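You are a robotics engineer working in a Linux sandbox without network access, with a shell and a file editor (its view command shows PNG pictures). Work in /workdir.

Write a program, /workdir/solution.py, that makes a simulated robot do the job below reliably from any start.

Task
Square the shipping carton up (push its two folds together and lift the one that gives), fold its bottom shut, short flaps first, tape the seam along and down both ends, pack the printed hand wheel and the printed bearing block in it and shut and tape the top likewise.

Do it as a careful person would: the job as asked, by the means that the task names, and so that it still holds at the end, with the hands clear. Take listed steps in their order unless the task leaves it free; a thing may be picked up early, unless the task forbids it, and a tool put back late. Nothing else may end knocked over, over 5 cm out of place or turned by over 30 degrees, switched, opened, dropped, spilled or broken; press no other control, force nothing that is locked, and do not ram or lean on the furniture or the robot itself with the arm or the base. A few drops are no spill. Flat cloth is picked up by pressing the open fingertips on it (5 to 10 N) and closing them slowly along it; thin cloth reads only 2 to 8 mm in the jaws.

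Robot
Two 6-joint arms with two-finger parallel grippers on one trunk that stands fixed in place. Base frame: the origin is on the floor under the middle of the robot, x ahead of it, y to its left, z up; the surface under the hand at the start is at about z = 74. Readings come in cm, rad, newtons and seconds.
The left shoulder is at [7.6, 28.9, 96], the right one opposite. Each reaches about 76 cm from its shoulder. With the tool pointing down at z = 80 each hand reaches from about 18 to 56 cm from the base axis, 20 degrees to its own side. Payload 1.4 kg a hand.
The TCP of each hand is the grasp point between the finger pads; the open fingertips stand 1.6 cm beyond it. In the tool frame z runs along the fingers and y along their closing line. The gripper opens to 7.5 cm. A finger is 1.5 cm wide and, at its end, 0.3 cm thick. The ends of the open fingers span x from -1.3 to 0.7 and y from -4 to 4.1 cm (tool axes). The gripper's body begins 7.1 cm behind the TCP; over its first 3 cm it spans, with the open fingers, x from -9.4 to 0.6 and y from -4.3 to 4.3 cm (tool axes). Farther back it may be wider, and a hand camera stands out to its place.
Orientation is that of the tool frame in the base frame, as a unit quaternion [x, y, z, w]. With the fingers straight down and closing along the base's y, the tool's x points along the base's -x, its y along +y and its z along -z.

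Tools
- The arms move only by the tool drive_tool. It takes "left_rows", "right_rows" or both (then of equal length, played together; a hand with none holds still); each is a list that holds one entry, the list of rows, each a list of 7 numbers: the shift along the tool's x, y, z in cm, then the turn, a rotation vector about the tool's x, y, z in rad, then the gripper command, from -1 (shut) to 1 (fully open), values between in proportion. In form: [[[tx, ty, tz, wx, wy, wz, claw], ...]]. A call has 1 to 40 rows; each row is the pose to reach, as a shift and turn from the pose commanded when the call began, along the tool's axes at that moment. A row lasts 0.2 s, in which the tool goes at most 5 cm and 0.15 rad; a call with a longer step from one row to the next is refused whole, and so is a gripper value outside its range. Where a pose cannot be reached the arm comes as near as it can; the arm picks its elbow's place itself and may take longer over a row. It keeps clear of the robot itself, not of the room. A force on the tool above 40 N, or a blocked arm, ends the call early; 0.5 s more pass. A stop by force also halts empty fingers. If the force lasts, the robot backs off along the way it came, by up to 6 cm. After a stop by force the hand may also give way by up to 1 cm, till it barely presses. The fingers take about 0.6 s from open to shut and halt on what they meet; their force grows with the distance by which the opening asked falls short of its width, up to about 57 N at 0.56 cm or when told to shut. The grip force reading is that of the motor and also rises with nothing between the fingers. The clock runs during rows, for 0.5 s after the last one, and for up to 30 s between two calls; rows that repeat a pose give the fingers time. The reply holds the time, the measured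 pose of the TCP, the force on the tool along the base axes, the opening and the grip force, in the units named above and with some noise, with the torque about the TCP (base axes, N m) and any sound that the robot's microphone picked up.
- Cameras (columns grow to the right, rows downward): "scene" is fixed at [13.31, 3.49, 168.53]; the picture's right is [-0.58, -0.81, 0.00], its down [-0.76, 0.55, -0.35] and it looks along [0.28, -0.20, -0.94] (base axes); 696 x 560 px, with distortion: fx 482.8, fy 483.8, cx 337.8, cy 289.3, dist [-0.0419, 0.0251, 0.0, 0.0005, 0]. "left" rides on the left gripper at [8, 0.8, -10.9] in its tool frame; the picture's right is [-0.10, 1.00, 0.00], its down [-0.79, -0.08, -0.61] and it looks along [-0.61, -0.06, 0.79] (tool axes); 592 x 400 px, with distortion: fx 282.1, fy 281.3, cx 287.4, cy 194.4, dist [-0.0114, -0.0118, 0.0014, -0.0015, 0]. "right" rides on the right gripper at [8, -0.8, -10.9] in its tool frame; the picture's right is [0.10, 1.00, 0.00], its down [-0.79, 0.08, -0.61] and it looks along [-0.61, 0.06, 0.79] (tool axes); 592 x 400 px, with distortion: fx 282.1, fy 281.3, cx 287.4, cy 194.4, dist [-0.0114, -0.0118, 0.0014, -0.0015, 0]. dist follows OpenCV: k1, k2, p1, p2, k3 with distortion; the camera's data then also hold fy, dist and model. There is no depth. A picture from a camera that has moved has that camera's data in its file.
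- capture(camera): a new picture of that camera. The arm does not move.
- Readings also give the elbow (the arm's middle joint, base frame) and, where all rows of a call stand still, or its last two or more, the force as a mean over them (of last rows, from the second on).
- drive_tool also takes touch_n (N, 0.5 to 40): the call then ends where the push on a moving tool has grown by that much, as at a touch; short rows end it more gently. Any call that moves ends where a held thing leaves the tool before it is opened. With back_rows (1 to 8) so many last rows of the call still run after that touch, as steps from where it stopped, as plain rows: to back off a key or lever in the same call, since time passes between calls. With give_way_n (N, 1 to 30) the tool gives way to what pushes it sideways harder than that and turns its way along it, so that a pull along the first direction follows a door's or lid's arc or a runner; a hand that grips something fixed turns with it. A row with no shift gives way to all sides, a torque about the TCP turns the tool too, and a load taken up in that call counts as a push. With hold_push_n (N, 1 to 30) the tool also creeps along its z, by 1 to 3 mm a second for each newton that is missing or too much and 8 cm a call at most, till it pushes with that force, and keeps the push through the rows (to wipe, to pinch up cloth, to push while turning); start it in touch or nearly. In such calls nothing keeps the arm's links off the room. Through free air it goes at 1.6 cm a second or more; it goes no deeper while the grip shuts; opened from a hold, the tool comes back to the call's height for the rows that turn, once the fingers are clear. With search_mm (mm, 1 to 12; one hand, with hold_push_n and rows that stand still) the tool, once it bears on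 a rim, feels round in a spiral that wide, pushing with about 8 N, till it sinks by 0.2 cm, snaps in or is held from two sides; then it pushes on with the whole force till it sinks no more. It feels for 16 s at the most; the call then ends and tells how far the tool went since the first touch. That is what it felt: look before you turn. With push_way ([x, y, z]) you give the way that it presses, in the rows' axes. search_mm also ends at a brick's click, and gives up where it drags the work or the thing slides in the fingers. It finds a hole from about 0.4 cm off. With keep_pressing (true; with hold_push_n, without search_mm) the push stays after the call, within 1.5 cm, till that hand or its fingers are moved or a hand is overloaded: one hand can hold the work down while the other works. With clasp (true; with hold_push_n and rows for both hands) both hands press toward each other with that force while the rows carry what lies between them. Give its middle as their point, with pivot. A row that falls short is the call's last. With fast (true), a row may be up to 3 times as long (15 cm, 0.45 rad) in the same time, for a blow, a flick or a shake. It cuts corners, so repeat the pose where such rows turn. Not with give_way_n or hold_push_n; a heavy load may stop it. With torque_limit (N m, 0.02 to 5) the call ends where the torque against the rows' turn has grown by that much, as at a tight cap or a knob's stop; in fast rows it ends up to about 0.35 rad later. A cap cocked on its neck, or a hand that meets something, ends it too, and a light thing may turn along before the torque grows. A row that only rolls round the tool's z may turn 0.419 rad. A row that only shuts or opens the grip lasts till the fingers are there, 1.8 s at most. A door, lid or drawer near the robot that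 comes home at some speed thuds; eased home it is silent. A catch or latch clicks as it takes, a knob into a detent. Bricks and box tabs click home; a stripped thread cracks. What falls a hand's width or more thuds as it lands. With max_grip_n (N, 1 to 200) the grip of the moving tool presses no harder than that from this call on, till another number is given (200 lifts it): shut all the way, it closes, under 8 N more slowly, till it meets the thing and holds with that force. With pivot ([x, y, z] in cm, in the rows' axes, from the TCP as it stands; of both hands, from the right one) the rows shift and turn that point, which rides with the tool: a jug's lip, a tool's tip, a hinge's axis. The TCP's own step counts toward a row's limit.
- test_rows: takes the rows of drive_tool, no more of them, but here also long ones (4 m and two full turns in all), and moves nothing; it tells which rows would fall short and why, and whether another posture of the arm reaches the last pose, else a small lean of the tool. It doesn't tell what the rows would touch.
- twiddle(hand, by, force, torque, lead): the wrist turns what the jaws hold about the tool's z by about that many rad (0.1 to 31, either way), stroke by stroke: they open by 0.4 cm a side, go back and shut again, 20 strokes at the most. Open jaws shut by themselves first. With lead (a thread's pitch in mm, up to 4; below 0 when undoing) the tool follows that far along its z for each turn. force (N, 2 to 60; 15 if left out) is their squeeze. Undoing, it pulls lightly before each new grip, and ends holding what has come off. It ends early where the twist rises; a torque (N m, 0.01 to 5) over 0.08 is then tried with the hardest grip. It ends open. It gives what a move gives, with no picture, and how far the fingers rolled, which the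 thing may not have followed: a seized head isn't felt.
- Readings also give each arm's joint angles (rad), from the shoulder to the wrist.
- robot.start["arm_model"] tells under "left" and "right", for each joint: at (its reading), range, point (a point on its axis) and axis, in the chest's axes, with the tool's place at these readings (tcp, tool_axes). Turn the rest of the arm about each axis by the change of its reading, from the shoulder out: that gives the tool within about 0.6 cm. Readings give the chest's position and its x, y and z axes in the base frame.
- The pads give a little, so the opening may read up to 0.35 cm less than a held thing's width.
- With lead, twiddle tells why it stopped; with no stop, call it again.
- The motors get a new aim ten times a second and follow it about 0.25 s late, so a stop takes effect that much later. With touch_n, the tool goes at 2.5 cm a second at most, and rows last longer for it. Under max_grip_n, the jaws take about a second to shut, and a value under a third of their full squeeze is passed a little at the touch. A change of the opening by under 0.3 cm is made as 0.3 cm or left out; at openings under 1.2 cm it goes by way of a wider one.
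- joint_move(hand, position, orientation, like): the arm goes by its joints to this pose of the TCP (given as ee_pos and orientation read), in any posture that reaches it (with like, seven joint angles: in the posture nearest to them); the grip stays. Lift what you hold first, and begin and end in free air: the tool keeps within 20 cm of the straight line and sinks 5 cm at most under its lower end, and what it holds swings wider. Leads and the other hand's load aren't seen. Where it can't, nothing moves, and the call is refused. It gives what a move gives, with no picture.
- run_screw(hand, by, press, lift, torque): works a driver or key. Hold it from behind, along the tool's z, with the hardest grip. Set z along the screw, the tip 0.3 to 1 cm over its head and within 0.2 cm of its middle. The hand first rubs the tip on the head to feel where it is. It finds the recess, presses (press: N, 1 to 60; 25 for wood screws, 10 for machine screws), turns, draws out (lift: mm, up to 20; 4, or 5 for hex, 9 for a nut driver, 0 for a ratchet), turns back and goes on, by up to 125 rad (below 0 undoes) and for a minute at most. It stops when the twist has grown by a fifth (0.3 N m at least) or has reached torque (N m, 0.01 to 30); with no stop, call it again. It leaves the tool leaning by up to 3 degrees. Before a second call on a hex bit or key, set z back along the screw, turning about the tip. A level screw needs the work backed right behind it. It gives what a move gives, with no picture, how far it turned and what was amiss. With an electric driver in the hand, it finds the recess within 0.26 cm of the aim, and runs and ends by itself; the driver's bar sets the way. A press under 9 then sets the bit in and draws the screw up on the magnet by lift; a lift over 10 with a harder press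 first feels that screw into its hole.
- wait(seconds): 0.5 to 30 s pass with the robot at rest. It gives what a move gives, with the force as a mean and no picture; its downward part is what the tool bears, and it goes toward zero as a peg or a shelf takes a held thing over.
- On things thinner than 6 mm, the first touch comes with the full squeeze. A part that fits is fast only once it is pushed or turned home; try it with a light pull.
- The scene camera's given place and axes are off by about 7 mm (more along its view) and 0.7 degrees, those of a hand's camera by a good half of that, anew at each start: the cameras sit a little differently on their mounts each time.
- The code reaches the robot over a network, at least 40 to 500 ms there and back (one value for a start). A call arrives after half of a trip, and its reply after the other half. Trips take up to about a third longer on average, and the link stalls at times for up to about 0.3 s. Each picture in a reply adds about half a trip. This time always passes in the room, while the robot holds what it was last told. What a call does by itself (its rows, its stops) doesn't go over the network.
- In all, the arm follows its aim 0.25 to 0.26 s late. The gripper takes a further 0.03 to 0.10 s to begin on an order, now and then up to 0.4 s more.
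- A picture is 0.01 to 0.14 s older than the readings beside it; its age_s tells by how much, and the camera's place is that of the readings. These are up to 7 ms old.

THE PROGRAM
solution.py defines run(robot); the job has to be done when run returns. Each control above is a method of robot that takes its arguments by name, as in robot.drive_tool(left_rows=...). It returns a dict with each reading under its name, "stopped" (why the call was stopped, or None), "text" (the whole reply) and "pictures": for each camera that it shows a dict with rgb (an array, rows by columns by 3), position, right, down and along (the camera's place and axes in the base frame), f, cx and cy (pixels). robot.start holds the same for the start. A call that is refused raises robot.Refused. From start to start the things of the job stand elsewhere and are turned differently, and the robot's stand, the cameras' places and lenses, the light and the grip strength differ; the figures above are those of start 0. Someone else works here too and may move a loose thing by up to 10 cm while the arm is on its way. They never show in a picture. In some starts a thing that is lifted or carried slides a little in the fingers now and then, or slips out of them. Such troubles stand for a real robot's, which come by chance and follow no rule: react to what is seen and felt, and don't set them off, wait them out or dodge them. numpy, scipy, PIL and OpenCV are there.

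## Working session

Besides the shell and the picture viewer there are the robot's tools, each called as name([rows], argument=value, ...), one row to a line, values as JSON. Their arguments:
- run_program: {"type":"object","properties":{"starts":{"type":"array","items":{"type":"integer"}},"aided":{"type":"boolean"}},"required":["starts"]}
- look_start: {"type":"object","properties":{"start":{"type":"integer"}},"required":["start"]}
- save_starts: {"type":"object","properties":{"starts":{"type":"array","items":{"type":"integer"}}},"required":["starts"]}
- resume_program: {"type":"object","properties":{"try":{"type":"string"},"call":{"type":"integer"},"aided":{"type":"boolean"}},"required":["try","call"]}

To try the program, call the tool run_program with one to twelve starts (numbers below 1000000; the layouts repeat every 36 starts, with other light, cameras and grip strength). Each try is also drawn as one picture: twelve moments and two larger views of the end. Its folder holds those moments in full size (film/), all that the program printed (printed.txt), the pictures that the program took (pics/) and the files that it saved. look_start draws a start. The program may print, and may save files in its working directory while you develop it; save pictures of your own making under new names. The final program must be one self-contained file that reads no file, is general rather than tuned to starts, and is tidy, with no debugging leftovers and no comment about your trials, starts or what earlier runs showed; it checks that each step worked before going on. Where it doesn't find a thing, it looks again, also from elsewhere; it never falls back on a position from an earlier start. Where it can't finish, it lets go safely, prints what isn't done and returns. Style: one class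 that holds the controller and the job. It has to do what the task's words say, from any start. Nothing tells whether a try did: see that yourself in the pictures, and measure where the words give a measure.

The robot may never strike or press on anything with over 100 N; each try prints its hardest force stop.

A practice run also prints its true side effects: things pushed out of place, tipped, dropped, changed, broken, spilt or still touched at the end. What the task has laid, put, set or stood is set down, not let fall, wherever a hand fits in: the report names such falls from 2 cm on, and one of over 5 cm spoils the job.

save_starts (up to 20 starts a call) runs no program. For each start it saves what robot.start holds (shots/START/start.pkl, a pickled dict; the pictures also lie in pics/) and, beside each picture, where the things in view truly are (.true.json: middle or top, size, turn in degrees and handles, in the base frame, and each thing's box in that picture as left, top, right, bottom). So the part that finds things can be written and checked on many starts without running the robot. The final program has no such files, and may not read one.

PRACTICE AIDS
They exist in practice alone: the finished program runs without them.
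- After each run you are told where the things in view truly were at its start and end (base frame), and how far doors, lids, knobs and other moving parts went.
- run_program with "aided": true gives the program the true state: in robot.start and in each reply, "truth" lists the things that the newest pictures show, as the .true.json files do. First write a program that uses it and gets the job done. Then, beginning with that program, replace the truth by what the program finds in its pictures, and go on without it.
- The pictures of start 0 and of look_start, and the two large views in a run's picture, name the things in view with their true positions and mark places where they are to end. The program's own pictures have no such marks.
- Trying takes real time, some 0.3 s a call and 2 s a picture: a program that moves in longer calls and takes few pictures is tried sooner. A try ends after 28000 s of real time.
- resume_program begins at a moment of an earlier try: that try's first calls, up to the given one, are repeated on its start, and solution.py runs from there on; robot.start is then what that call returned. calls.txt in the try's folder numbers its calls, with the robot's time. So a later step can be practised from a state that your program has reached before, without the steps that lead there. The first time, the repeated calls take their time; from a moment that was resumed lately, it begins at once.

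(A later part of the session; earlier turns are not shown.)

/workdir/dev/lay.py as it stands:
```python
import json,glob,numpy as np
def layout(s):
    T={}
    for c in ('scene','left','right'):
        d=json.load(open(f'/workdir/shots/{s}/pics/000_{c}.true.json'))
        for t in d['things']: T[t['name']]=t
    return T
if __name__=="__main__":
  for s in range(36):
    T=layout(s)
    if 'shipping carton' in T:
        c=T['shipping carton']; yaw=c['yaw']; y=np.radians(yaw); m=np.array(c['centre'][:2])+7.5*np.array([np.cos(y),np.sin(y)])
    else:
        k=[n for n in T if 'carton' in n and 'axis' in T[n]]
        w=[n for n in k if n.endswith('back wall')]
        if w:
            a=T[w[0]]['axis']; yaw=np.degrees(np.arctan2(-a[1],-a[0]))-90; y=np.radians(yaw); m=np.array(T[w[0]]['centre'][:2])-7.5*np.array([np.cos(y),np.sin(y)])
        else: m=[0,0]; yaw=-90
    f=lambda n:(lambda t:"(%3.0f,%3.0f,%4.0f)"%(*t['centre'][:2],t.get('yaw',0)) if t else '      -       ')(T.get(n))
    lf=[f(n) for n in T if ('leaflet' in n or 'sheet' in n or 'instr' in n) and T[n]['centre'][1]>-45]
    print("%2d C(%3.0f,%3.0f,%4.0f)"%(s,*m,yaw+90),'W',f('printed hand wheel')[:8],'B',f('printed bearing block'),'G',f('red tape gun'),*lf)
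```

```bash
cd /workdir && sed -n 291,548p src/4_steps.py
```

```text
            fold[2] += np.clip(start[2] + height - self.tip("right")[2], -0.3, 0.3) * 0.6
        fold, span = self.tip("right"), np.linalg.norm(self.tip("left") - self.tip("right"))

        def arc(angle, force, out=0):
            place = fold + 2 * SHORT * left + (2 * SHORT + out) * (Z * sin(angle) - left * cos(angle))
            return self.at_fold("right", place, force * unit(corner - place))
        if met:
            stops = ((0, 5), (7, 8), (10, 14), (10, 19), (20, 17), (34, 12))
            self.follow({"right": [arc(*stop) for stop in stops],
                         "left": [self.at_fold("left", corner, -3 * Z - 0.6 * force * left) for _, force in stops]}, speed=0.5, hold=2)
        stiff = met and np.linalg.norm(self.tip("left") - self.tip("right")) > span - 1.6
        if not met:
            way = [self.at_fold("right", fold + 4 * Z)]
        elif stiff:
            self.follow({"right": [arc(20, 8)], "left": [self.at_fold("left", corner, -2 * Z)]}, speed=1, hold=0)
            way = [arc(3, 3), arc(2, 0, 2), arc(15, 0, 3)]
        else:
            self.follow({"right": [arc(45, 6), arc(65, 2), arc(85, 2, -0.8), arc(107, 2, -1.2)],
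                         "left": [self.at_fold("left", corner, -2 * Z, tilt) for tilt in (35, 40, 48, 52)]}, speed=1)
            self.wait(25)
            way = [arc(85, 0, -0.8), arc(65, 0), arc(52, 0), arc(47, 0, 4)]
            self.carton = resting(corner - left * (LONG + 4.4), self.carton.axes, 55, self.carton.flaps)
        self.follow({"right": way}, speed=1, hold=0)
        self.follow({"left": [self.shifted("left", 2 * left + 4 * Z)]}, hold=0)
        return 0.15 if stiff else -0.1 if met else -0.23

    def stand_up(self):
        """Takes the lying carton by the uppermost flap of its near end and stands it on its far end."""
        carton, options = self.carton, []
        taped = carton.axes[0, 2] < 0
        away = carton.axes[:, 2] * (-1 if taped else 1)
        if taped:
            end, deep, tall, back = self.pack_place(), 2 * LONG, 2 * WALL - 0.4, 0
        else:
            end, deep, tall, back = self.square_place(), 2 * SHORT * sin(carton.shear), FLAP + 2 * WALL, SHORT * cos(carton.shear)
        yaw = azimuth(away)
        for hand, aside, steep, flat in product(HANDS[::-1], (0,) if taped else (0, 2.5, -2.5), (80, 74), (10, 16, 22, 30)):
            def hold(share, tipped, pitch, lift=0.0, width=0.0, out=0.0):
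                R = Rz(yaw * (1 - share)) @ Ry(min(pitch, steep)) @ frame(X, SIDE[hand] * Y)
                swing = deep * sin(min(tipped, flat - 10)) * away
                hinge = ((1 - share) * (first + swing) + share * last) * V(1, 1, 0)
                height = TABLE + BOARD / 2 + deep * cos(tipped) + tall * sin(tipped) + lift
                return hinge + height * Z - (4.9 + out) * R[:, 2], R, width
            first = carton.centre + Rz(yaw) @ V(0.4 * taped - WALL, aside - back, 0)
            last = end + V(deep / 2, aside - back, 0)
            sink = 0.4 - 4.9 * sin(flat)
            way = [hold(0, 0, flat + 14, sink + 3, 7, 5.5), hold(0, 0, flat + 7, sink - 1.8, 7, 5.5), hold(0, 0, flat, sink, 7),
                   hold(0, 0, flat, sink, 2.5), hold(0, flat - 10, flat), hold(0.1, flat - 2, flat), hold(0.35, 36, 40, 0.5), hold(0.55, 52, 55, 1),
                   hold(0.75, 70, 72, 1.5), hold(1, 90, 80, 2.5), hold(1, 90, 80, -1.5)]
            leave = [hold(1, 90, 76, 0, 4.5, 3), hold(1, 90, 66, 0, 4.5, 5.5)]
            options.append((self.ease(hand, way + leave, 4.5) - flat / 100 - abs(aside) / 100, hand, way, leave))
        _, hand, way, leave = max(options, key=lambda option: option[0])
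        self.give_room(hand)
        self.travel({hand: way[0]})
        if self.moved():
            return self.stand_up()
        self.follow({hand: way[1:4]}, speed=1.5, hold=0)
        self.follow({hand: way[4:5]}, speed=1, hold=0, max_grip_n=30)
        self.pinch(hand)
        self.follow({hand: way[5:-1]}, speed=1.2, turn=0.08, hold=2)
        self.touch(hand, way[-1])
        self.grip(4.5, hand)
        self.follow({hand: leave}, speed=1.5, hold=0)
        self.carton = resting(end, Ry(90) @ Rz(-yaw) @ carton.axes, carton.shear, carton.flaps)
        self.see_carton()

    def pinch(self, *hands):
        if self.grip(0, *hands, force=30) < 0.12:
            self.grip(5, *hands)
            self.follow({hand: [self.above(self.aim[hand])] for hand in hands}, hold=0)
            raise Trouble("the fingers missed the flap")

    # ---------------------------------------------------------------- the standing carton

    def long_axis(self, near=0):
        return near + wrap(azimuth(self.carton.axes[:, 0]) - near, 180)

    def rim(self):
        """The middle of the carton's upper end, level with the hinges of the long flaps."""
        return self.carton.centre + WALL * Z

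    def top_is_up(self):
        return self.carton.axes[2, 2] > 0.5

    def set_flaps(self, long, angle):
        flaps = self.carton.flaps.copy()
        flaps[2 * self.top_is_up() + long] = angle
        self.carton = self.carton._replace(flaps=flaps)

    def bring(self, place, yaw):
        for _ in range(4):
            if abs(wrap(yaw - self.long_axis(), 180)) < 4.5 and np.linalg.norm((place - self.rim())[:2]) < 1.8:
                return
            self.turn(place, yaw)

    def turn(self, place, yaw):
        """Takes the standing carton by a long flap and sets it at this place, with its long axis along this yaw."""
        start, options = self.rim(), []
        shift = (place - start) * V(1, 1, 0)
        least = wrap(yaw - self.long_axis(), 180)
        for twist, hand, wall, lean, tilt in product([least] + [least - np.sign(least) * 180] * int(abs(least) > 50),
                                                     HANDS[::-1], (1, -1), (1, -1), (25, 12, 38)):
            along = heading(self.long_axis())
            R = leaning(lean * along, tilt)
            spot = wall * SHORT * np.cross(Z, along) - 2 * lean * along + 6.2 * Z
            way = [(start + spot + 4.5 * Z - 2 * lean * along, R, 4.9), (start + spot, R, 4.9)]
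            way += [(start + f * shift + Rz(f * twist) @ spot + min(1, 8 * f, 8 - 8 * f) * Z, Rz(f * twist) @ R, 0)
                    for f in np.linspace(0.1, 1, 10)]
            way.append((way[-1][0] + 4.2 * Z - Rz(twist) @ along * 2 * lean, way[-1][1], 4.9))
            options.append((self.ease(hand, way, 4.9) - abs(twist) / 1000 - abs(tilt - 25) / 200, hand, way, twist))
        _, hand, way, twist = max(options, key=lambda option: option[0])
        self.give_room(hand)
        self.travel({hand: way[0]})
        if self.moved():
            return self.turn(place, yaw)
        self.follow({hand: way[1:2]}, speed=1.5)
        self.pinch(hand)
        self.follow({hand: way[2:-1]}, speed=1.5, turn=0.1, hold=2)
        self.grip(4.9, hand)
        self.follow({hand: way[-1:]}, speed=1.5, hold=0)
        self.carton = self.carton._replace(centre=self.carton.centre + shift, axes=Rz(twist) @ self.carton.axes)
        self.see_carton()

    def square(self):
        for _ in range(4):
            self.twist()
            if abs(self.carton.shear - 90) < 6:
                return
        raise Trouble("the carton does not stay square")

    def twist(self):
        """Both hands take the short flaps, bend the walls past square for a time, and tuck the flaps in at square,
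        with the pads of the outer fingers, which don't slip."""
        start, yaw, shear = self.rim(), self.long_axis(90), self.carton.shear
        shift = (self.square_place() - start) * V(1, 1, 0)
        over = 140 if shear < 95 else 70
        stops = [(0, shear, 4.5, 6), (0, shear, 0, 6), *[(f, shear + f * (over - shear), 0.5, 0) for f in np.linspace(0, 1, 6)],
                 (1, (over + 92) / 2, 0.5, 0), (1, 92, 0, 0)]
        tucks = [(0, 5.7, 0, 0), (15, 5.7, 0, 12), (30, 5.7, 6, 16), (45, 5.6, 14, 18), (60, 5.5, 20, 19), (80, 5.3, 24, 21),
                 (100, 5.1, 25, 22), (70, 5.3, 20, 5), (40, 5.7, 12, 0), (10, 9.5, 5, 0)]

        def grips(hand, tilt):
            poses, inward = [], -SIDE[hand] * Y
            for share, angle, lift, width in stops:
                turn = yaw + share * (90 - yaw) - 0.6 * max(angle - 92, 0)
                wall = heading(turn + angle - 180)
                place = start + share * shift + SIDE[hand] * LONG * heading(turn) + (5.8 + lift) * Z - (1 + lift / 2.5) * wall
                poses.append((place, leaning(wall, tilt), width))
            for angle, radius, bend, moment in tucks:
                place = start + shift - LONG * inward - 0.4 * Z + radius * (inward * sin(angle) + Z * cos(angle))
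                R = Rx(-SIDE[hand] * bend) @ leaning(X, np.interp(angle, (20, 70), (tilt, 10)))
                force = (inward * cos(angle) - Z * sin(angle)) * moment / radius
                poses.append((*touching(hand, place, R, force, V(0, SIDE[hand] * 1.9, 1.6)), 3.8))
            return poses
        ways = {hand: max((grips(hand, tilt) for tilt in (20, 10, 30, 40)), key=lambda poses: self.ease(hand, poses, 4.5))
                for hand in HANDS}
        self.travel({hand: ways[hand][0] for hand in HANDS})
        if self.moved():
            return self.twist()
        self.follow({hand: ways[hand][1:2] for hand in HANDS}, speed=1.5)
        self.pinch(*HANDS)
        self.follow({hand: ways[hand][2:8] for hand in HANDS}, speed=1.2, turn=0.1)
        for _ in range(2):
            self.wait(29 if shear < 70 else 8)
        self.follow({hand: ways[hand][8:10] for hand in HANDS}, speed=1.2, turn=0.1, hold=2)
        self.grip(3.8, *HANDS)
        self.follow({hand: ways[hand][10:] for hand in HANDS}, speed=1, hold=0)
        self.carton = resting(start + shift, Rz(90) @ BOTTOM_UP, 90, (50, 0, 0, 0))
        self.see_carton()

    def fold_way(self, hand, long, fresh=True):
        """Ease, and poses in and out, for one hand to fold the flap on its side. Fresh creases are first broken in
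        turn, while the other hand backs the opposite wall."""
        inward = -SIDE[hand] * heading(self.long_axis(0) + 90 if long else self.long_axis(90))
        hinge = self.rim() - inward * SHORT if long else self.rim() - inward * LONG - 0.4 * Z

        def on_flap(angle, radius, share, gap=0.6):
            normal = inward * cos(angle) - Z * sin(angle)
            tilt = 52 if long else np.interp(angle, (25, 75, 145), (50, 35, 23))
            return (hinge + radius * (inward * sin(angle) + Z * cos(angle)) - gap * normal, tilt,
                    normal * share * CREASE[long] / radius)

        def on_wall(angle, radius, share, gap=0.6):
            return hinge - 1.3 * Z - gap * inward, 50, inward * cos(angle) * share * CREASE[long] / radius
        crack = [(0, 5.8, 0, 2.5), (0, 5.8, 0, 0.8), (15, 5.9, 0.9), (29, 6.2, 1), (42, 6.1, 1), (56, 5.6, 1), (35, 5.8, 0.2),
                 (0, 5.8, 0, 2.5)]
        turns = [(on_flap, on_wall), (on_wall, on_flap)][hand == "left"] if fresh else []
        way_in = [(turns[0] if fresh else on_flap)(0, 5.8, 0, 4)] + [push(*stop) for push in turns for stop in crack]
        if long:
            stops = [(10, 5.8, 0, 1), (25, 5.7, 0.1), (45, 5.3, 0.7), (60, 5, 1), (75, 4.8, 1.05), (90, 4.6, 1.1)]
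            back = [(75, 4.8, 0.6), (60, 5, 0.3), (40, 5.3, 0), (20, 5.5, 0, 3)]
        else:
            last = 128 if self.top_is_up() else 145
            stops = [(10, 5.8, 0, 1), (45, 5.6, 0.5 * fresh), (75, 5, 0.6 + 0.4 * fresh), (90, 4.5, 1.05), (105, 4.2, 1.15),
                     (120, 4, 1.15), (last, 4, 1.25)]
            back = [(last - 10, 4, 0.4), (105, 4.3, 0.2), (90, 4.5, 0), (60, 5, 0), (30, 5.5, 0, 3)]
        options = []
        for skew in range(0, 41, 8):
            ways = [[(*touching(hand, place, Ry(-skew) @ leaning(inward, tilt), force), 1.5) for place, tilt, force in way]
                    for way in (way_in + [on_flap(*stop) for stop in stops], [on_flap(*stop) for stop in back])]
            options.append((self.ease(hand, ways[0] + ways[1], 1.5) - skew / 200, *ways))
        return max(options, key=lambda option: option[0])

    def fold(self, long):
        """Both hands fold a pair of flaps in from the sides, and hold them until the creases have set."""
        ways = {hand: self.fold_way(hand, long, long or self.top_is_up()) for hand in HANDS}
        self.travel({hand: ways[hand][1][0] for hand in HANDS})
        if self.moved():
            return self.fold(long)
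        self.follow({hand: ways[hand][1][1:] for hand in HANDS}, speed=1)
        self.wait(27 if long or self.top_is_up() else 4)
        self.follow({hand: ways[hand][2] for hand in HANDS}, speed=1.2, hold=0)
        self.set_flaps(long, 53 if long else 90)
        self.see_carton()

    def tip_over(self):
        """Clasps the long walls at their near upper corners, with the pads of the outer fingers. Lifted there, the
        carton swings its far lower edge back; then it is rolled over that edge onto its far wall."""
        carton, yaw, tall = self.carton, self.long_axis(), WALL + FLAP
        edge = np.clip(self.edge + 17, 44, self.foot - 12) - tall
        corner = carton.axes.T @ (Rz(yaw) @ V(2.1 - LONG, 0, WALL - 1.9))
        stops = [(0, 3, 0, 3), (0, 1, 0, 0), (0, 0, 5, 0), *[(f, 0, 5, 0.5 + 3 * f) for f in np.linspace(0.1, 0.6, 6)],
                 *[(f, 0, 5, 0) for f in np.linspace(0.6, 1, 5)], (1, 0, 5, -1.3), (1, 1, 0, -1), (1, 3, 0, 3)]

        def tipped(share):
            turn = yaw * max(1 - share / 0.6, 0)
            x = np.interp(share, (0, 0.6, 1), (carton.centre[0] + LONG, edge - 2, edge))
            x += tall * sin(90 * share) - LONG * cos(90 * share)
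            return resting((x, carton.centre[1]), Rz(turn) @ Ry(90 * share) @ Rz(-yaw) @ carton.axes, 90, carton.flaps), turn

        def clasps(hand, pitches):
            poses = []
            for share, gap, force, lift in stops:
                now, turn = tipped(share)
                outward = SIDE[hand] * heading(90 + turn)
                R = Rz(turn) @ Ry(-np.interp(share, (0, 0.6, 1), pitches)) @ Rx(-SIDE[hand] * 33) @ DOWN
                place = now.centre + now.axes @ corner + outward * (SHORT + BOARD / 2 + gap) + lift * Z
                poses.append((*touching(hand, place, R, -force * outward, V(0, SIDE[hand] * 3.75, 1.6)), 7.5))
            return poses
        ways = {hand: max((clasps(hand, pitches) for pitches in product((30, 40, 15), (0, 12, 25), (10, 25, 35))),
                          key=lambda poses: self.ease(hand, poses, 7.5)) for hand in HANDS}
        self.travel({hand: ways[hand][0] for hand in HANDS})
        if self.moved():
            return self.tip_over()
        self.follow({hand: ways[hand][1:3] for hand in HANDS}, speed=0.8)
        self.follow({hand: ways[hand][3:9] for hand in HANDS}, speed=1, hold=3)
        self.follow({hand: ways[hand][9:-2] for hand in HANDS}, speed=1)
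        self.follow({hand: ways[hand][-2:] for hand in HANDS}, speed=0.8, hold=0)
        self.carton = tipped(1)[0]
        self.see_carton()

    def square_place(self):
        x, y, _ = np.minimum(self.stands[False][0], 45)
        return V(x, min(y, max(self.side - 24, x - 55)), 0)

    def pack_place(self):
        return V(np.clip(self.edge + 10.5, 39.5, 45), min(self.stands[False][0][1], max(self.side - 22, -10), -5), 0)
```

```bash
cd /workdir && cat src/5_tape.py
```

```text
    # ---------------------------------------------------------------- the tape gun

    def gun_pose(self, gun, hold, grip=GUN_GRIP):
        return gun.centre + Rz(gun.yaw) @ grip, Rz(gun.yaw) @ hold

    @staticmethod
    def gun_load(hold, grip):
        return np.column_stack([(GUN_BALLS[:, :3] - grip) @ hold, GUN_BALLS[:, 3]])

    def taping_ease(self, gun):
        """How well the right hand can take the gun for taping as it lies."""
        pose = self.gun_pose(gun, GUN_HOLD)
        return self.ease("right", [pose, self.above(pose, 8)], 5.2, ("gun", "arm"))

    def take_gun(self, hold, grip=GUN_GRIP):
        for _ in range(4):
            planned = self.things["gun"]
            self.travel({"right": (*self.above(self.gun_pose(planned, hold, grip), 8), 6.5)})
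            gun = self.things["gun"] = self.see_close("right", "gun")
            if np.linalg.norm(gun.centre - planned.centre) > 2.5:
                raise Trouble("the gun was moved")
            pose = self.gun_pose(gun, hold, grip)
            self.follow({"right": [self.above(pose, 5), pose]}, speed=1.5)
            if 1.5 < self.grip(0, "right") < 3.2:
                del self.things["gun"]
                self.load["right"] = self.gun_load(hold, grip)
                return gun
            self.follow({"right": [(*pose, 6.5), self.above(pose, 8)]})
        raise Trouble("the gun could not be gripped")

    def carrying(self, pose, hold, grip, share=1.0):
        return pushing("right", pose, ((GUN_MIDDLE - grip) @ hold, share * GUN_WEIGHT * Z))

    def set_gun_down(self, gun, hold, grip=GUN_GRIP):
        pose = self.gun_pose(gun, hold, grip)
        self.follow({"right": [self.carrying((pose[0] + 0.6 * Z, pose[1]), hold, grip), pose]}, speed=1)
        self.let_go("right", "gun")
        self.things["gun"] = gun
        self.follow({"right": [self.above(pose, 8)]}, hold=0)

    def swivel_gun(self, goal):
        """Takes the gun from its handle's end and lays it at the goal."""
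        gun, options = self.things["gun"], []
        for pitch, roll, back in product((0, 12, 24, 36), (0, -10, -20), (0, 2.5)):
            hold, grip = Rx(roll) @ Ry(-pitch) @ DOWN, GUN_GRIP - back * X
            poses = [self.gun_pose(place, hold, grip) for place in (gun, goal)]
            ease = self.ease("right", poses + [self.above(pose, 8) for pose in poses], 5.2, ("gun", "arm"))
            options.append((ease - pitch / 200 - back / 10 + roll / 50, hold, grip))
        _, hold, grip = max(options, key=lambda option: option[0])
        gun = self.take_gun(hold, grip)
        first, last = (self.gun_pose(place, hold, grip) for place in (gun, goal))
        self.follow({"right": [self.carrying((p + 2 * Z, R), hold, grip) for p, R in
                               (first, between(first, last, 0.5), last)]}, speed=1.2, turn=0.09, hold=0)
        self.set_gun_down(goal, hold, grip)

    def ready_gun(self):
        """Lays the gun so that the hand gets the grip that taping needs."""
        gun = self.things["gun"]
        if self.taping_ease(gun) > 0.5:
            return
        handle, options = gun.centre + Rz(gun.yaw) @ GUN_GRIP, []
        handle[0] = min(handle[0], max(self.edge + 11, 33))
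        for yaw in range(20, 85, 5):
            goal = Thing(handle - Rz(yaw) @ GUN_GRIP, yaw)
            options.append((self.taping_ease(goal) - yaw / 1000, goal))
        self.swivel_gun(max(options, key=lambda option: option[0])[1])

    def put_gun_back(self):
        self.swivel_gun(self.gun_home)

    # ---------------------------------------------------------------- taping

    def seam_axes(self):
        """Axes along the seam away from the robot, to its left and up."""
        return Rz(self.long_axis())

    def roller_pose(self, place, pitch):
        """The hand's pose that puts the gun's roller at a place, given in the seam's axes from the middle of the top."""
        gun = self.seam_axes() @ Ry(pitch) @ Rx(90)
        return self.rim() + BOARD / 2 * Z + self.seam_axes() @ place + gun @ (GUN_GRIP - ROLLER), gun @ GUN_HOLD

    def roller_command(self, place, pitch, force=(0, 0, 0)):
        return pushing("right", self.roller_pose(place + self.trim + self.offset, pitch),
                       ((GUN_MIDDLE - GUN_GRIP) @ GUN_HOLD, GUN_WEIGHT * Z),
                       ((ROLLER - GUN_GRIP) @ GUN_HOLD, self.seam_axes() @ force))

    def roller(self):
        """Where the readings put the roller, in the seam's axes."""
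        p, R = self.pose("right")
        return (p + R @ GUN_HOLD.T @ (ROLLER - GUN_GRIP) - self.rim() - BOARD / 2 * Z) @ self.seam_axes() - self.offset

    def roll(self, place, pitch, force=(0, 0, 0), steer=(1, 1, 1), tries=1, speed=0.8):
        """Moves the roller and corrects its place along the axes that are steered. Counts the rips of drawn tape."""
        rips = 0
        for _ in range(tries):
            self.follow({"right": [self.roller_command(place, pitch, force)]}, speed=speed)
            rips += self.heard.count("rip")
            error = (place - self.roller()) * steer
            self.trim = np.clip(self.trim + 0.7 * error, -2.5, 2.5)
            if np.abs(error).max() < 0.3:
                break
        return rips

    def feel(self, place, pitch, toward, force=2.5):
        """Pushes the gun on a face of the carton that it should meet at this place, and corrects the offset by that."""
        for depth in (0, 1.5, 3):
            self.roll(place + depth * toward, pitch, force * toward, 1 - np.abs(toward))
            beyond = (self.roller() - place) @ toward
            if beyond < depth + 0.6:
                self.offset = self.offset + beyond * toward
                return
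        raise Trouble("the gun does not meet the carton")

    def gun_joints(self, way):
        """The right arm's joint angles along a way of the roller, and the least room to their limits."""
        solved = [inverse("right", self.roller_pose(V(*place), pitch)) for *place, pitch in way]
        return np.array([q for q, _ in solved]), min(reach for _, reach in solved)

    def press_seam(self, along, stops, skews, way):
        """Ease and commands, one for each (height, force, opening), for the left hand to bear on both long flaps
        while the gun goes its way."""
        right, options = self.gun_joints(way)[0], []
        for skew, tilt in product(skews, (42, 50, 58)):
            R = leaning(heading(self.long_axis() + skew), tilt)
            poses = [(*touching("left", self.rim() + self.seam_axes() @ V(along, 0, BOARD / 2 + height), R, -force * Z,
                                V(0.6, 0, 1.6)), width) for height, force, width in stops]
            left = np.tile(inverse("left", poses[-1])[0], (len(way), 1))
            room = self.clearance("left", left, stops[-1][2], ("carton",), right).min()
            options.append((min(self.ease("left", poses), room / 2 + 0.5) + room / 1000, poses))
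        return max(options, key=lambda option: option[0])

    def flap_press(self):
        return self.press_seam(-3, ((7, 0, 7.5), (4, 0, 7.5), (2, 6, 7), (0, 15, 5)), (-25,), FAR_WAY)

    def anchor_press(self):
        return self.press_seam(5, ((5, 0, 1.5), (0.3, 0, 1.5), (0, 8, 1.5), (0, 17, 1.5)), (-75, -60, -45), NEAR_WAY)

    def tape(self):
        """Holds the long flaps down and rolls tape up the far wall, along the seam and down the near wall."""
        self.give_room("right")
        rest = self.take_gun(GUN_HOLD)
        self.follow({"right": [self.carrying((self.aim["right"][0] + 7 * Z, self.aim["right"][1]), GUN_HOLD, GUN_GRIP)]},
                    speed=1.2, hold=0)
        for _ in range(3):
            hold = self.flap_press()[1]
            self.travel({"left": hold[0]})
            if not self.moved():
                break
        self.follow({"left": hold[1:]}, speed=1)
        if self.tip("left")[2] > self.rim()[2] + 2.4:
            raise Trouble("the long flaps don't lie flat")
        self.set_flaps(1, 90)
        self.feel_for_carton()
        self.tape_wall(REACH, 88, -4.5 * X, (-2.6, -4, -5.2, -4, -2.6, -0.9))
        self.tape_far_end()
        self.follow({"left": [hold[1][:2], hold[0][:2]]}, speed=1.5, hold=0)
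        self.travel({"left": self.shifted("left", self.seam_axes() @ V(-2, 20, 2))})
        self.tape_top(np.arange(7.6, -7.8, -0.9))
        self.roll_top(-7.7, 2)
        anchor = self.anchor_press()[1]
        self.travel({"left": anchor[0]})
        self.follow({"left": anchor[1:]}, speed=1)
        self.tape_near_end()
        self.tape_wall(-REACH, 36, V(4.2, 0, -0.5), (-2.6, -1.2, -2.6, -4, -5.2))
        self.roll(V(-REACH - 2, 0, -5), 46, steer=(0, 0, 0))
        self.follow({"right": [self.roller_command(V(-REACH - 2, 0, 8), 60)]}, speed=1.5)
        self.follow({"left": anchor[1::-1]}, hold=0)
        self.give_room("right")
        pose = self.gun_pose(rest, GUN_HOLD)
        self.travel({"right": self.carrying((pose[0] + 7 * Z, pose[1]), GUN_HOLD, GUN_GRIP)}, speed=2.5)
        self.set_gun_down(rest, GUN_HOLD)
        self.see_carton()

    def tape_wall(self, along, pitch, force, heights):
        """Rolls up and down a wall, and again a little to the side until the tape rips all the way."""
        middle, total = self.offset[1], 0
        for attempt, aside in enumerate(ASIDE):
            self.offset[1] = middle + aside
            if attempt:
                self.roll(V(along + np.sign(along) * 0.8, 0, heights[0]), pitch, tries=2)
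            rips = sum(self.roll(V(along, 0, height), pitch, force, (0, 1, 1)) for height in heights)
            total += rips
            if rips >= 3:
                return
        if total < 4:
            raise Trouble("the tape does not take on the end wall")
        self.offset[1] = middle

    def feel_for_carton(self):
        """Touches the carton's top, side and far wall with the gun, to learn how far off the readings are."""
        self.trim, self.offset, beside = np.zeros(3), np.zeros(3), -(SHORT + BOARD / 2 + 3.4)
        self.travel({"right": self.roller_command(V(7.5, -7, 5), 86)}, speed=2.5)
        self.roll(V(7.5, -7, 3.2), 86)
        self.feel(V(7.5, -7, ROLLER_RADIUS), 86, -Z, 3.5)
        clear = V(7.5, beside - 2.5, -3)
        self.follow({"right": [self.roller_command(place, 86) for place in (V(7.5, -7, 3), clear + 6 * Z)]}, hold=0)
        self.roll(clear, 86)
        self.feel(V(7.5, beside, -3), 86, Y)
        self.follow({"right": [self.roller_command(place, 87) for place in (clear, V(REACH + 2, beside - 2, -3))]}, hold=0)
        self.roll(V(REACH + 2, 0, -3), 88, tries=2, speed=1.5)
        self.feel(V(REACH, 0, -3), 88, -X)

    def roll_top(self, along, force=7):
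        """Rolls to a place on the seam. Gives the count of rips, or None if the roller has dropped over an edge."""
        pitch = np.interp(along, (-11, -9.5, -7, -2, 3, 9), (36, 42, 50, 65, 78, 83))
        rips = self.roll(V(along, 0, ROLLER_RADIUS), pitch, -force * Z, (1, 1, 0))
        drop = ROLLER_RADIUS + 0.5 - self.roller()[2]
        if drop < 1:
            self.offset[2] -= drop
            return rips

    def land(self, along, pitch):
        """Sets the roller on the seam from above."""
        self.roll(V(along, 0, 3.2), pitch, tries=2)
        self.roll(V(along, 0, ROLLER_RADIUS), pitch, -3.5 * Z, (1, 1, 0))
        self.offset[2] += self.roller()[2] - ROLLER_RADIUS

    def tape_far_end(self):
        """Lifts the roller over the far edge, sets it down and rolls back to that edge."""
        def climb():
            self.trim[0] = 0
            self.roll(V(REACH + 0.8, 0, -0.5), 88, steer=(0, 1, 0))
            self.roll(V(REACH + 0.3, 0, 3.2), 86, tries=2)
            self.land(7.6, 83)
        climb()
        for along in (7.6, 8.4, 9.1, 9.7, 10.2):
            if self.roll_top(along) is None:
                return climb()

    def tape_top(self, stops):
        """Rolls along the seam. Where the tape stops ripping, it goes back and tries a little to the side."""
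        k, last, attempt, middle = 0, 1, 0, self.offset[1]
        while k < len(stops):
            if self.roll_top(stops[k]) and k >= last:
                last, attempt, middle = k, 0, self.offset[1]
            k += 1
            if k - last > 3:
                attempt = (attempt + 1) % len(ASIDE)
                self.offset[1] = middle + ASIDE[attempt]
                k, last = (last + 1, last) if attempt else (k, k - 1)

    def tape_near_end(self):
        """Rolls on until the roller drops over the near edge, and feels for the wall below it."""
        for along in np.arange(-7.7, -15, -0.7):
            if self.roll_top(along, 6) is None:
                break
        else:
            raise Trouble("the gun does not find the near edge")
        self.offset[0] += self.roller()[0] + REACH - 0.6
        self.trim[0] = 0
        self.roll(V(-REACH - 1.2, 0, -1.5), 36, steer=(1, 1, 0))
        self.roll(V(-REACH - 1.2, 0, -3), 36, tries=2)
        self.feel(V(-REACH, 0, -3), 36, X)

    # ---------------------------------------------------------------- the job

    def steps(self):
        def shut(top):
            return [("turn", lambda: self.bring(self.stands[top][0], 90)) if top else ("square", self.square), ("fold short", lambda: self.fold(0)),
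                    ("turn back", lambda: self.bring(*self.stands[top])), ("fold long", lambda: self.fold(1)),
                    ("ready gun", self.ready_gun), ("tape", self.tape)]
        return [("survey", lambda: (self.survey(), self.plan_stands())), ("make room", lambda: None), ("slide", self.slide), ("open", self.open_up),
                ("stand up", self.stand_up), *shut(False), ("tip over", self.tip_over), ("set upright", self.stand_up),
                ("pack block", lambda: self.pack("block")), ("pack wheel", lambda: self.pack("wheel")),
                *shut(True), ("put gun back", self.put_gun_back), ("clear", self.look)]
```

```bash
cd /workdir && cat dev/devx.py dev/build.py dev/lg.py dev/cp.py dev/env.py dev/ed.py
```

```text
import pickle, base64, time, traceback
from scipy.optimize import least_squares
np.set_printoptions(precision=1, suppress=True, linewidth=200)
NAMES={"block":"printed bearing block","wheel":"printed hand wheel","gun":"red tape gun"}
class Spy:
    def __init__(s,robot,job): s.r=robot; s.start=robot.start; s.Refused=robot.Refused; s.n=CFG.get("call",0); s.job=job
    def __getattr__(s,k):
        f=getattr(s.r,k)
        def g(**a):
            r=f(**a); s.n+=1; s.job.spy(k,a,r); return r
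        return g
def things_of(r):
    t=r.get("truth"); t=t["things"] if isinstance(t,dict) else t
    return {x["name"]:x for x in t or []}
LAST=[2.0]
def true_carton(T,guess):
    obs=[]
    for k,w in enumerate(("front","left","back","right")):
        n="shipping carton"+("" if w=="front" else f" {w} wall")
        if n in T: obs.append((k,0,V(*T[n]["centre"])))
        for e,end in ((-1,"bottom"),(1,"top")):
            n=f"shipping carton {w} {end} flap"
            if n in T: obs.append((k,e,V(*T[n]["pivot"])))
    if len(obs)<5:
        if "shipping carton" not in T or "shipping carton inside" not in T: return None
        f=V(*T["shipping carton"]["centre"]); v=V(*T["shipping carton inside"]["top"])-f; a=-heading(T["shipping carton"]["yaw"])
        if abs(v@a)>1.5: return None
        R=Rot.align_vectors([a,unit(v)],[X,unit(V(0,7.6,-4.2))],weights=[1,5])[0].as_matrix(); sh=LAST[0]
        return Carton(f+SHORT*R@V(-cos(sh),sin(sh),0),R,sh,np.full((2,4),np.nan))
    ang={w:T.get(f"shipping carton {w} wall",{}).get("now") for w in ("left","right","back")}
    sh=[a if w!="back" else 180-a for w,a in ang.items() if a is not None]
    def res(x,R0):
        R=Rot.from_rotvec(x[3:6]).as_matrix()@R0; d=V(-cos(x[6]),sin(x[6]),0)
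        W=[-SHORT*d,LONG*X,SHORT*d,-LONG*X]
        return np.r_[np.concatenate([x[:3]+R@(W[k]+e*(4.8-.4*(k%2))*Z)-p for k,e,p in obs]),[(x[6]-s)*.3 for s in sh]]
    m=np.mean([o[2] for o in obs],0)
    fits=[(least_squares(res,np.r_[m,0,0,0,sh[0] if sh else 90],args=(R0,)),R0) for R0 in ([guess.axes,guess.axes@Rz(180)] if guess else [LYING,Rz(90)@LYING,Rz(-90)@LYING])]
    f,R0=min(fits,key=lambda f:f[0].cost); x=f.x
    fl=np.array([[T.get(f"shipping carton {w} {end} flap",{}).get("now",np.nan) for w in ("left","front","right","back")] for end in ("bottom","top")])
    LAST[0]=x[6]
    return Carton(x[:3],Rot.from_rotvec(x[3:6]).as_matrix()@R0,x[6],fl)
def show(c):
    k=np.argmax(abs(c.axes[2])); tilt=np.degrees(np.arccos(min(1,abs(c.axes[2,k]))))
    return f"c={c.centre} up={'+-'[int(c.axes[2,k]<0)]}{'abt'[k]} yaw={azimuth(c.axes[:,2 if k<2 else 0]):.0f} tilt={tilt:.0f} sh={c.shear:.0f} fl="+"|".join(" ".join("-" if np.isnan(v) else f"{v:.0f}" for v in r) for r in np.reshape(c.flaps,(2,-1)))
class Dev(Job):
    def __init__(s,robot):
        s.T={}; s.flaps=np.zeros((2,4)); s.tag=""; s.k=0; s.eye=None
        super().__init__(Spy(robot,s)); s.T=things_of(robot.start)
        if CFG.get("state"): s.__dict__.update(pickle.loads(base64.b64decode(CFG["state"])))
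        else: s.eye=V(*robot.start["pictures"]["scene"]["position"]); s.T0=s.T
    def spy(s,k,a,r):
        if "truth" in r: s.T=things_of(r)
        line=f"[{s.robot.n}] {k[:5]} t={r.get('time_s')}"
        if k=="drive_tool":
            for h in HANDS:
                if h+"_rows" in a: line+=f" {h[0]}{len(a[h+'_rows'][0])} {V(*r[h+'_ee_pos'])} F{V(*r[h+'_wrist_force'])} w{r[h+'_width']}"
        line+=" "+" ".join(l for l in r["text"].split("\n") if "heard" in l)+(" STOP "+r["stopped"][:120] if r.get("stopped") else "")
        if "reach" in r["text"]: line+="\n  # TEXT "+" ".join(l for l in r["text"].split("\n") if "reach" in l)[:400]; print(line)
        c=true_carton(s.T,s.carton) if s.carton else None
        if c: line+="\n        "+show(c); s.flaps=np.where(np.isnan(c.flaps),s.flaps,c.flaps)
        open("log.txt","a").write(line+"\n")
        if r.get("stopped"): print(line)
    def play(s,rows,**o):
        c=CFG.get("chunk")
        if not c or "travel" in [t.name for t in traceback.extract_stack()[-3:]]: return super().play(rows,**o)
        for i in range(0,max(map(len,rows.values())),c): super().play({h:r[i:i+c] for h,r in rows.items()},**o)
    def travel(s,goals,*a,**k):
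        super().travel(goals,*a,**k)
        for h in goals:
            d,r=apart(s.aim[h],s.reading(h))
            if (d>1.6 or r>.09) and s.load[h] is None: s.note("DRIFT",h,round(d,1),round(r,2)); print("DRIFT",s.tag,h,round(d,1),round(r,2))
    def note(s,*a):
        open("log.txt","a").write("  # "+" ".join(map(str,a))+"\n")
    def capture(s,camera):
        p=super().capture(camera)
        if p is not None: pickle.dump(dict(pic=p,truth=s.T,true=(lambda c:c and tuple(c))(true_carton(s.T,s.carton)),flaps=s.flaps,tag=s.tag,k=s.k,q={h:s.joints(h) for h in HANDS},read={h:s.reading(h) for h in HANDS},width={h:s.now[h+"_width"] for h in HANDS},load=s.load,carton=s.carton and tuple(s.carton),things={n:tuple(t) for n,t in s.things.items()}),open(f"cap{s.robot.n:03d}_{camera}.pkl","wb"))
        return p
    def true_thing(s,name):
        t=s.T.get(NAMES[name]); return t and Thing(V(*t["centre"]),t["yaw"])
    def roll(s,place,pitch,force=(0,0,0),*a,**k):
        d=super().roll(place,pitch,force,*a,**k); g=s.T.get(NAMES["gun"]); c=true_carton(s.T,s.carton); x=""
        if g and c:
            G=s.pose("right")[1]@GUN_HOLD.T; az=s.long_axis()+wrap(azimuth(c.axes[:,0])-s.long_axis(),180)
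            x=(V(*g["centre"])+G@ROLLER-c.centre-4.98*Z)@Rz(az)
            x[1]+=14.15*cos(pitch)*sin(wrap(g["yaw"]-azimuth(G[:,0]),180))*(pitch<80)
        s.note("ROLL",place,round(pitch),V(*force),"read",s.roller()+s.offset,"true~",x,"off",s.offset,"RIP"*d,"SNAP" if "snap" in s.heard else "")
        return d
    def feel(s,*a):
        super().feel(*a); s.note("FEEL",s.offset)
    def plan_stands(s):
        super().plan_stands(); print("st",*[f"{p[0]:.0f},{p[1]:.0f},{y}" for p,y in s.stands.values()],end=" ")
    def save(s,n):
        pickle.dump((s.robot.n,{k:(tuple(v) if k=="carton" and v else {n:tuple(t) for n,t in v.items()} if k=="things" else tuple(v) if k=="gun_home" and v else v) for k,v in s.__dict__.items() if k not in ("robot","now","T")}),open(f"state{n:02d}.pkl","wb"))
    def main(s):
        steps=s.steps(); t0=time.time()
        for s.k in range(CFG.get("first",0),min(len(steps),CFG.get("last",99)+1)):
            s.tag=steps[s.k][0]
            s.save(s.k)
            s.note("STEP",s.k,s.tag)
            try: steps[s.k][1]()
            except Exception as e:
                tb=traceback.extract_tb(e.__traceback__)
                print(f"FAIL {s.k} {s.tag} call {s.robot.n}: {e!r} @"," > ".join(f"{t.name}:{t.lineno}" for t in tb[1:]))
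                if not isinstance(e,Trouble): print(tb[-1].line)
                try: s.capture("scene")
                except Exception: pass
                return False
        s.save(s.k+1); print("DONE",s.k,s.robot.n,"t",round(s.now["time_s"]),"real",round(time.time()-t0)); return True
class Aided(Dev):
    def adopt(s):
        c=true_carton(s.T,s.carton)
        if c is None and s.carton is None:
            s.travel({"right":(V(35,-15,100),DOWN)}); s.capture("scene"); c=true_carton(s.T,s.carton)
        if c is None and s.carton is not None:
            for dz in (0,):
                s.travel({"right":(s.carton.centre*V(1,1,0)+V(-4,-4,104),leaning(X,15))}); s.capture("scene"); c=true_carton(s.T,s.carton)
        if c is None: raise Trouble("no carton in truth")
        s.note("SEEN",show(c),"WANT",s.carton and show(s.carton))
        k=np.argmax(abs(c.axes[2])); up=c.axes[:,k]*np.sign(c.axes[2,k])
        R=Rot.align_vectors([Z],[up])[0].as_matrix()@c.axes
        if s.carton is not None:
            if R[:,0]@s.carton.axes[:,0]<0: R=R@Rz(180)
            if abs(R[2]@s.carton.axes[2])<.7 or up[2]<.95: raise Trouble("carton lies otherwise "+show(c))
        s.carton=resting(c.centre,R,c.shear,s.carton.flaps if s.carton else (0,0,0,0))
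    def survey(s):
        m=true_carton(s.T0,None); g=None
        s.look(np.array([(x,y,TABLE) for x in (28,45,62) for y in range(-62,26,12)]))
        s.adopt()
        for n in NAMES: s.things[n]=s.true_thing(n) or s.look_gun()
        s.gun_home=s.things["gun"]
        key=min(CFG["edges"],key=lambda k:np.linalg.norm(V(*k)-np.r_[s.things["wheel"].centre[:2],s.things["block"].centre[:2]]))
        s.edge,s.side=CFG["edges"][key]; lf=s.T.get("carton leaflet")
        s.foot=lf["centre"][0]-10.5 if lf else s.edge+37; s.end=lf["centre"][1]+22 if lf else s.side-10
        for h in HANDS: s.show_fingers(h); s.capture(h)
        print("edge",s.edge,"side",s.side,"foot",round(s.foot,1),"gun",s.gun_home)
    def look_gun(s):
        s.travel({"right":(V(45,-52,98),Rz(-25)@leaning(X,0))}); s.capture("right"); return s.true_thing("gun")
    def see_carton(s):
        s.look(); s.adopt()
        if 0:
            for k,(dx,dy,dz,yaw,tilt) in enumerate(((0,14,13,-90,25),)):
                s.travel({"left":(s.rim()+V(dx,dy,dz),Rz(yaw)@leaning(X,tilt)@Rz(0))}); s.capture("left")
            s.look()
    def moved(s):
        old=s.carton; s.capture("scene")
        if true_carton(s.T,old) is None: return False
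        s.adopt()
        m=np.linalg.norm(old.centre-s.carton.centre)>1.5 or apart(old,s.carton)[1]>.1
        if m: print("MOVED carton",s.tag,s.carton.centre-old.centre)
        return m
    def see_close(s,hand,name):
        s.capture(hand); t=s.true_thing(name)
        if t is None: s.capture("scene"); t=s.true_thing(name)
        if t is None: s.note("not seen",name); return s.things[name]
        if np.linalg.norm(t.centre-s.things[name].centre)>1.5: print("MOVED",name,s.tag,t.centre-s.things[name].centre)
        return t
def run(robot):
    job=globals()[CFG.get("cls","Aided")](robot)
    if CFG.get("state"):
        job.carton=job.carton and Carton(*job.carton); LAST[0]=job.carton.shear if job.carton else 2; job.things={n:Thing(*t) for n,t in job.things.items()}
        if job.gun_home: job.gun_home=Thing(*job.gun_home)
    job.main()
#!/usr/bin/env python3
# build.py [cls=Aided] [last=k] [run=NN first=k]
import sys,glob,pickle,base64; sys.path.insert(0,'/workdir/dev')
from lay import layout
def build(args):
    cfg={k:(int(v) if v.isdigit() else v) for k,v in (a.split('=') for a in args)}
    E=pickle.load(open('/workdir/dev/edges.pkl','rb')); E.update({4:(23.5,26),12:(30.2,30),17:(25.2,9),28:(24.5,20),33:(19.7,30)})
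    cfg['edges']={}
    for s in range(36):
        T=layout(s); cfg['edges'][tuple(T['printed hand wheel']['centre'][:2]+T['printed bearing block']['centre'][:2])]=tuple(map(float,E[s]))
    if 'run' in cfg:
        run=glob.glob(f"/workdir/runs/{cfg['run']:03d}_start{cfg.get('start','*')}")[0]
        n,st=pickle.load(open(f"{run}/state{cfg['first']:02d}.pkl",'rb')); cfg['call']=n; cfg['state']=base64.b64encode(pickle.dumps(st)).decode()
        print("resume",run.split('/')[-1],"call",n)
    src="".join(open(f).read() for f in sorted(glob.glob('/workdir/src/[1-5]*.py')))+"\n"+f"CFG={cfg!r}\n"+open('/workdir/dev/devx.py').read()
    if 'exp' in cfg: src+="\n"+open(f"/workdir/dev/{cfg['exp']}.py").read()
    compile(src,'solution.py','exec'); return src
if __name__=="__main__": src=build(sys.argv[1:]); open('/workdir/solution.py','w').write(src)
#!/usr/bin/env python3
# lg.py run [start] first last : compact log of steps
import sys,glob,re
a=sys.argv[1:]; r=a[0].split(':'); d=sorted(glob.glob(f"/workdir/runs/{int(r[0]):03d}_start{r[1] if len(r)>1 else '*'}"))[0]
lo,hi=(int(a[1]),int(a[2] if len(a)>2 and a[2].isdigit() else a[1])) if len(a)>1 and a[1].isdigit() else (0,99)
k=-1; last=None; out=[]
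for l in open(d+'/log.txt'):
    l=re.sub(r'\s+',' ',l.strip()).replace('[ ','[').replace(' ]',']').replace('drive ','').replace('. ',' ').replace('.]',']')
    m=re.match(r'# STEP (\d+)',l)
    if m: k=int(m[1])
    if not lo<=k<=hi: continue
    if l.startswith('c=['):
        if l!=last and 'n' not in a: out[-1]+='  | '+l[2:].replace('tilt=0 ','').replace('up=','').replace('fl=','').replace('yaw=','y')
        last=l
    elif 'captu' in l: out.append('cap')
    else: out.append(re.sub(r't=\S+ ','',l).replace(' w0.0',''))
for l in out:
    if l=='cap' or ('n' in a and l[0]!='#' and 'STOP' not in l) or ('r' in a and not (l[0]=='#' or 'STOP' in l)) or ('c' in a and l[0]=='#' and 'STEP' not in l): continue
    print(l[:230])
#!/usr/bin/env python3
# cp.py run[:start] name... : montage of cap pickles (number) or film frames (fN)
import sys,glob,cv2,pickle,numpy as np
r=sys.argv[1].split(':'); d=sorted(glob.glob(f"/workdir/runs/{int(r[0]):03d}_start{r[1] if len(r)>1 else '*'}"))[0]
def get(i):
    if i[0]=='f': return cv2.imread(sorted(glob.glob(d+'/film/*'))[int(i[1:])])
    f=sorted(glob.glob(d+'/cap*.pkl'))[-1] if i=='last' else glob.glob(d+f'/cap{int(i):03d}_*.pkl')[0]
    return pickle.load(open(f,'rb'))['pic']['rgb'][...,::-1]
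ims=[get(i) for i in sys.argv[2:]]
W=560 if len(ims)>1 else 700
ims=[cv2.resize(np.clip(i*1.25,0,255).astype('u1'),(W,int(W*i.shape[0]/i.shape[1])),interpolation=cv2.INTER_AREA) for i in ims]
H=max(i.shape[0] for i in ims); ims=[cv2.copyMakeBorder(i,0,H-i.shape[0],0,0,0) for i in ims]
if len(ims)%2 and len(ims)>1: ims.append(ims[0]*0)
cv2.imwrite('/tmp/a.png',np.vstack([np.hstack(ims[i:i+2]) for i in range(0,len(ims),2)]))
import sys,glob,pickle; sys.path.insert(0,'/workdir/dev')
from build import build
exec(compile(build([]),'/tmp/s.py','exec')); open('/tmp/s.py','w').write(build([]))
def rundir(r):
    r=str(r).split(':'); return sorted(glob.glob(f"/workdir/runs/{int(r[0]):03d}_start{r[1] if len(r)>1 else '*'}"))[0]
import re
def sub(f,a,b,n=1):
    f='/workdir/'+f; s=open(f).read(); assert s.count(a)>=1,(f,a); open(f,'w').write(s.replace(a,b) if n==0 else s.replace(a,b,n))
def meth(f,name,new):
    """replace a method (with its decorator) by new text"""
    f='/workdir/'+f; s=open(f).read()
    m=re.search(r"^(    @\w+\n)?    def "+name+r"\(.*?(?=^    def |^    @|^    # ----|^class |^def |\Z)",s,re.S|re.M); assert m,(f,name)
    open(f,'w').write(s[:m.start()]+(new.strip('\n')+"\n\n" if new.strip() else "")+s[m.end():])
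```

```bash
cd /workdir && python3 dev/build.py run=81 start=7 first=8 last=8
```

```text
resume 081_start7 call 146
```

resume_program(try="081_start7", call=146, aided=true)

```text
start 7: the program ran to its end; ended at 450 s after 8 calls; force stops 0; side effects: none; picture: runs/083_start7/film.png
truly, at the start (base frame, cm): printed hand wheel middle [23.9, 12.1, 75.5], turned 75.0 degrees; shipping carton inside top [46.7, -5.4, 81.8], turned -179.0 degrees; printed bearing block middle [48.1, 9.4, 75.7], turned -25.0 degrees; red tape gun middle [41.6, -49.1, 76.9], turned 10.0 degrees; stepper driver middle [36.5, -64.0, 75.1], turned 82.0 degrees; stepper driver middle [43.9, -64.0, 75.1], turned -5.0 degrees; stepper driver middle [32.7, -69.5, 75.1], turned -90.0 degrees; stepper driver middle [40.2, -69.5, 75.1], turned -98.0 degrees; stepper driver middle [47.7, -69.5, 75.1], turned 100.0 degrees; fan mount middle [29.2, -86.0, 74.7], turned -90.0 degrees; shipping carton back top flap middle [32.0, -18.6, 75.1], turned to 0.0 degrees (shut 90.0, open 0.0); control unit middle [43.2, -86.0, 78.6], turned -90.0 degrees; shipping carton right top flap middle [29.0, -18.3, 74.4], turned to -0.0 degrees (shut 90.0, open 0.0); shipping carton front top flap middle [47.0, -18.2, 74.2], turned to 0.0 degrees (shut 90.0, open 0.0); shipping carton left top flap middle [50.0, -17.8, 74.8], turned to 0.0 degrees (shut 90.0, open 0.0)
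truly, at the end (base frame, cm): shipping carton middle [38.2, -16.1, 86.3], turned -24.0 degrees; printed hand wheel middle [29.2, 16.6, 75.5], turned 69.0 degrees; shipping carton inside top [41.3, -9.2, 90.6], turned -24.0 degrees; printed bearing block middle [55.2, 15.4, 75.7], turned -16.0 degrees; shipping carton front bottom flap middle [39.4, -13.4, 93.4], turned to 53.3 degrees (shut 90.0, open 0.0); shipping carton left bottom flap middle [35.3, -6.6, 90.5], turned to 94.9 degrees (shut 90.0, open 0.0); shipping carton right bottom flap middle [48.0, -12.0, 90.6], turned to 92.9 degrees (shut 90.0, open 0.0); shipping carton back bottom flap middle [45.0, -2.5, 95.0], turned to 1.4 degrees (shut 90.0, open 0.0); shipping carton left wall middle [31.9, -4.9, 86.4], turned to 87.4 degrees (shut 90.0, open 0.0); shipping carton right wall middle [51.4, -13.6, 86.4], turned to 87.4 degrees (shut 90.0, open 0.0); shipping carton front top flap middle [38.4, -15.6, 77.7], turned to 8.5 degrees (shut 90.0, open 0.0); shipping carton back wall middle [45.1, -2.4, 86.4], turned to 92.6 degrees (shut 90.0, open 0.0); shipping carton back top flap middle [45.1, -2.3, 77.8], turned to -0.8 degrees (shut 90.0, open 0.0); shipping carton left top flap middle [31.8, -4.8, 78.1], turned to -1.5 degrees (shut 90.0, open 0.0); shipping carton right top flap middle [51.4, -13.6, 78.1], turned to 0.6 degrees (shut 90.0, open 0.0); carton leaflet middle [71.6, -20.0, 87.3], turned -90.0 degrees
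truly, parts that move: shipping carton back top flap turns from 90 (shut) to 0 (open) degrees: 0 at the start, -1.6 to 1.2 on the way, -0.8 at the end; shipping carton right top flap turns from 90 (shut) to 0 (open) degrees: -0 at the start, -0 to 0.6 on the way, 0.6 at the end; shipping carton front top flap turns from 90 (shut) to 0 (open) degrees: 0 at the start, 0 to 18.7 on the way, 8.5 at the end; shipping carton left top flap turns from 90 (shut) to 0 (open) degrees: 0 at the start, -1.5 to 0 on the way, -1.5 at the end; shipping carton front bottom flap turns from 90 (shut) to 0 (open) degrees: 0.9 at the start, 0.9 to 90.4 on the way, 53.3 at the end; shipping carton left bottom flap turns from 90 (shut) to 0 (open) degrees: 95 at the start, 94.9 to 95 on the way, 94.9 at the end; shipping carton left wall turns from 90 (shut) to 0 (open) degrees: 87.9 at the start, 87.4 to 87.9 on the way, 87.4 at the end; shipping carton right bottom flap turns from 90 (shut) to 0 (open) degrees: 92.9 at the start, 92.9 to 92.9 on the way, 92.9 at the end
DONE 8 154 t 450 real 58
```

```bash
cd /workdir && python3 dev/lg.py 83 8 8; python3 dev/build.py run=81 start=7 first=8 last=8 chunk=5
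```

```text
# STEP 8 fold long
[147] l24 [47.6 3.4 91.3] F[-4.3 0.6 -1.1] w1.55 r24 [35.9 -19.5 98.1] F[2.3 0.5 0.4] w1.49  | [42 -8 86.4] -t y152 sh=88 95 1 93 -1|-1 1 0 1
# SEEN c=[42 -8 86.4] up=-t yaw=152 tilsh=88 fl=95 1 93 -1|-1 1 0 1 WANT c=[42 -8 86.6] up=-t yaw=152 tilsh=88 fl=90 0|0 0
[149] l40 [44.7 -2.4 96.3] F[2.4 9.2 6.3] w1.55 r40 [37.5 -16.7 91] F[-5.3 -9.8 2.5] w1.49  | [42.5 -8.4 87.7] -t y153 tilt=17 sh=87 95 16 93 2|-1 10 0 1
[150] l31 [43.8 -2.7 92.5] F[3.1 4.9 11.6] w1.55 r31 [40 -12 93] F[-1 -0.5 10.2] w1.45  | [41.1 -10.4 86.2] -t y156 tilt=1 sh=88 95 90 93 4|-2 19 1 -2
[151] wait t=442.0  | [41.1 -10.4 86.2] -t y156 tilt=2 sh=87 95 90 93 3|-2 19 1 -2
[152] l11 [46.4 0.7 98.7] F[-5.4 1.4 -2.7] w1.55 r11 [37.5 -16.7 98.4] F[0.5 0.5 -2.3] w1.49  | [41.7 -9.3 86.4] -t y156 sh=87 95 53 93 1|-2 8 1 -1
[153] l18 [46.5 19.1 86] F[0.9 -0.5 0] w1.55
cap  | [41.6 -9.3 86.4] -t y156 sh=87 95 53 93 1|-2 8 1 -1
# SEEN c=[41.6 -9.3 86.4] up=-t yaw=156 tilsh=87 fl=95 53 93 1|-2 8 1 -1 WANT c=[42 -8 86.6] up=-t yaw=152 tilsh=88 fl=90 53|0 0
resume 081_start7 call 146
```

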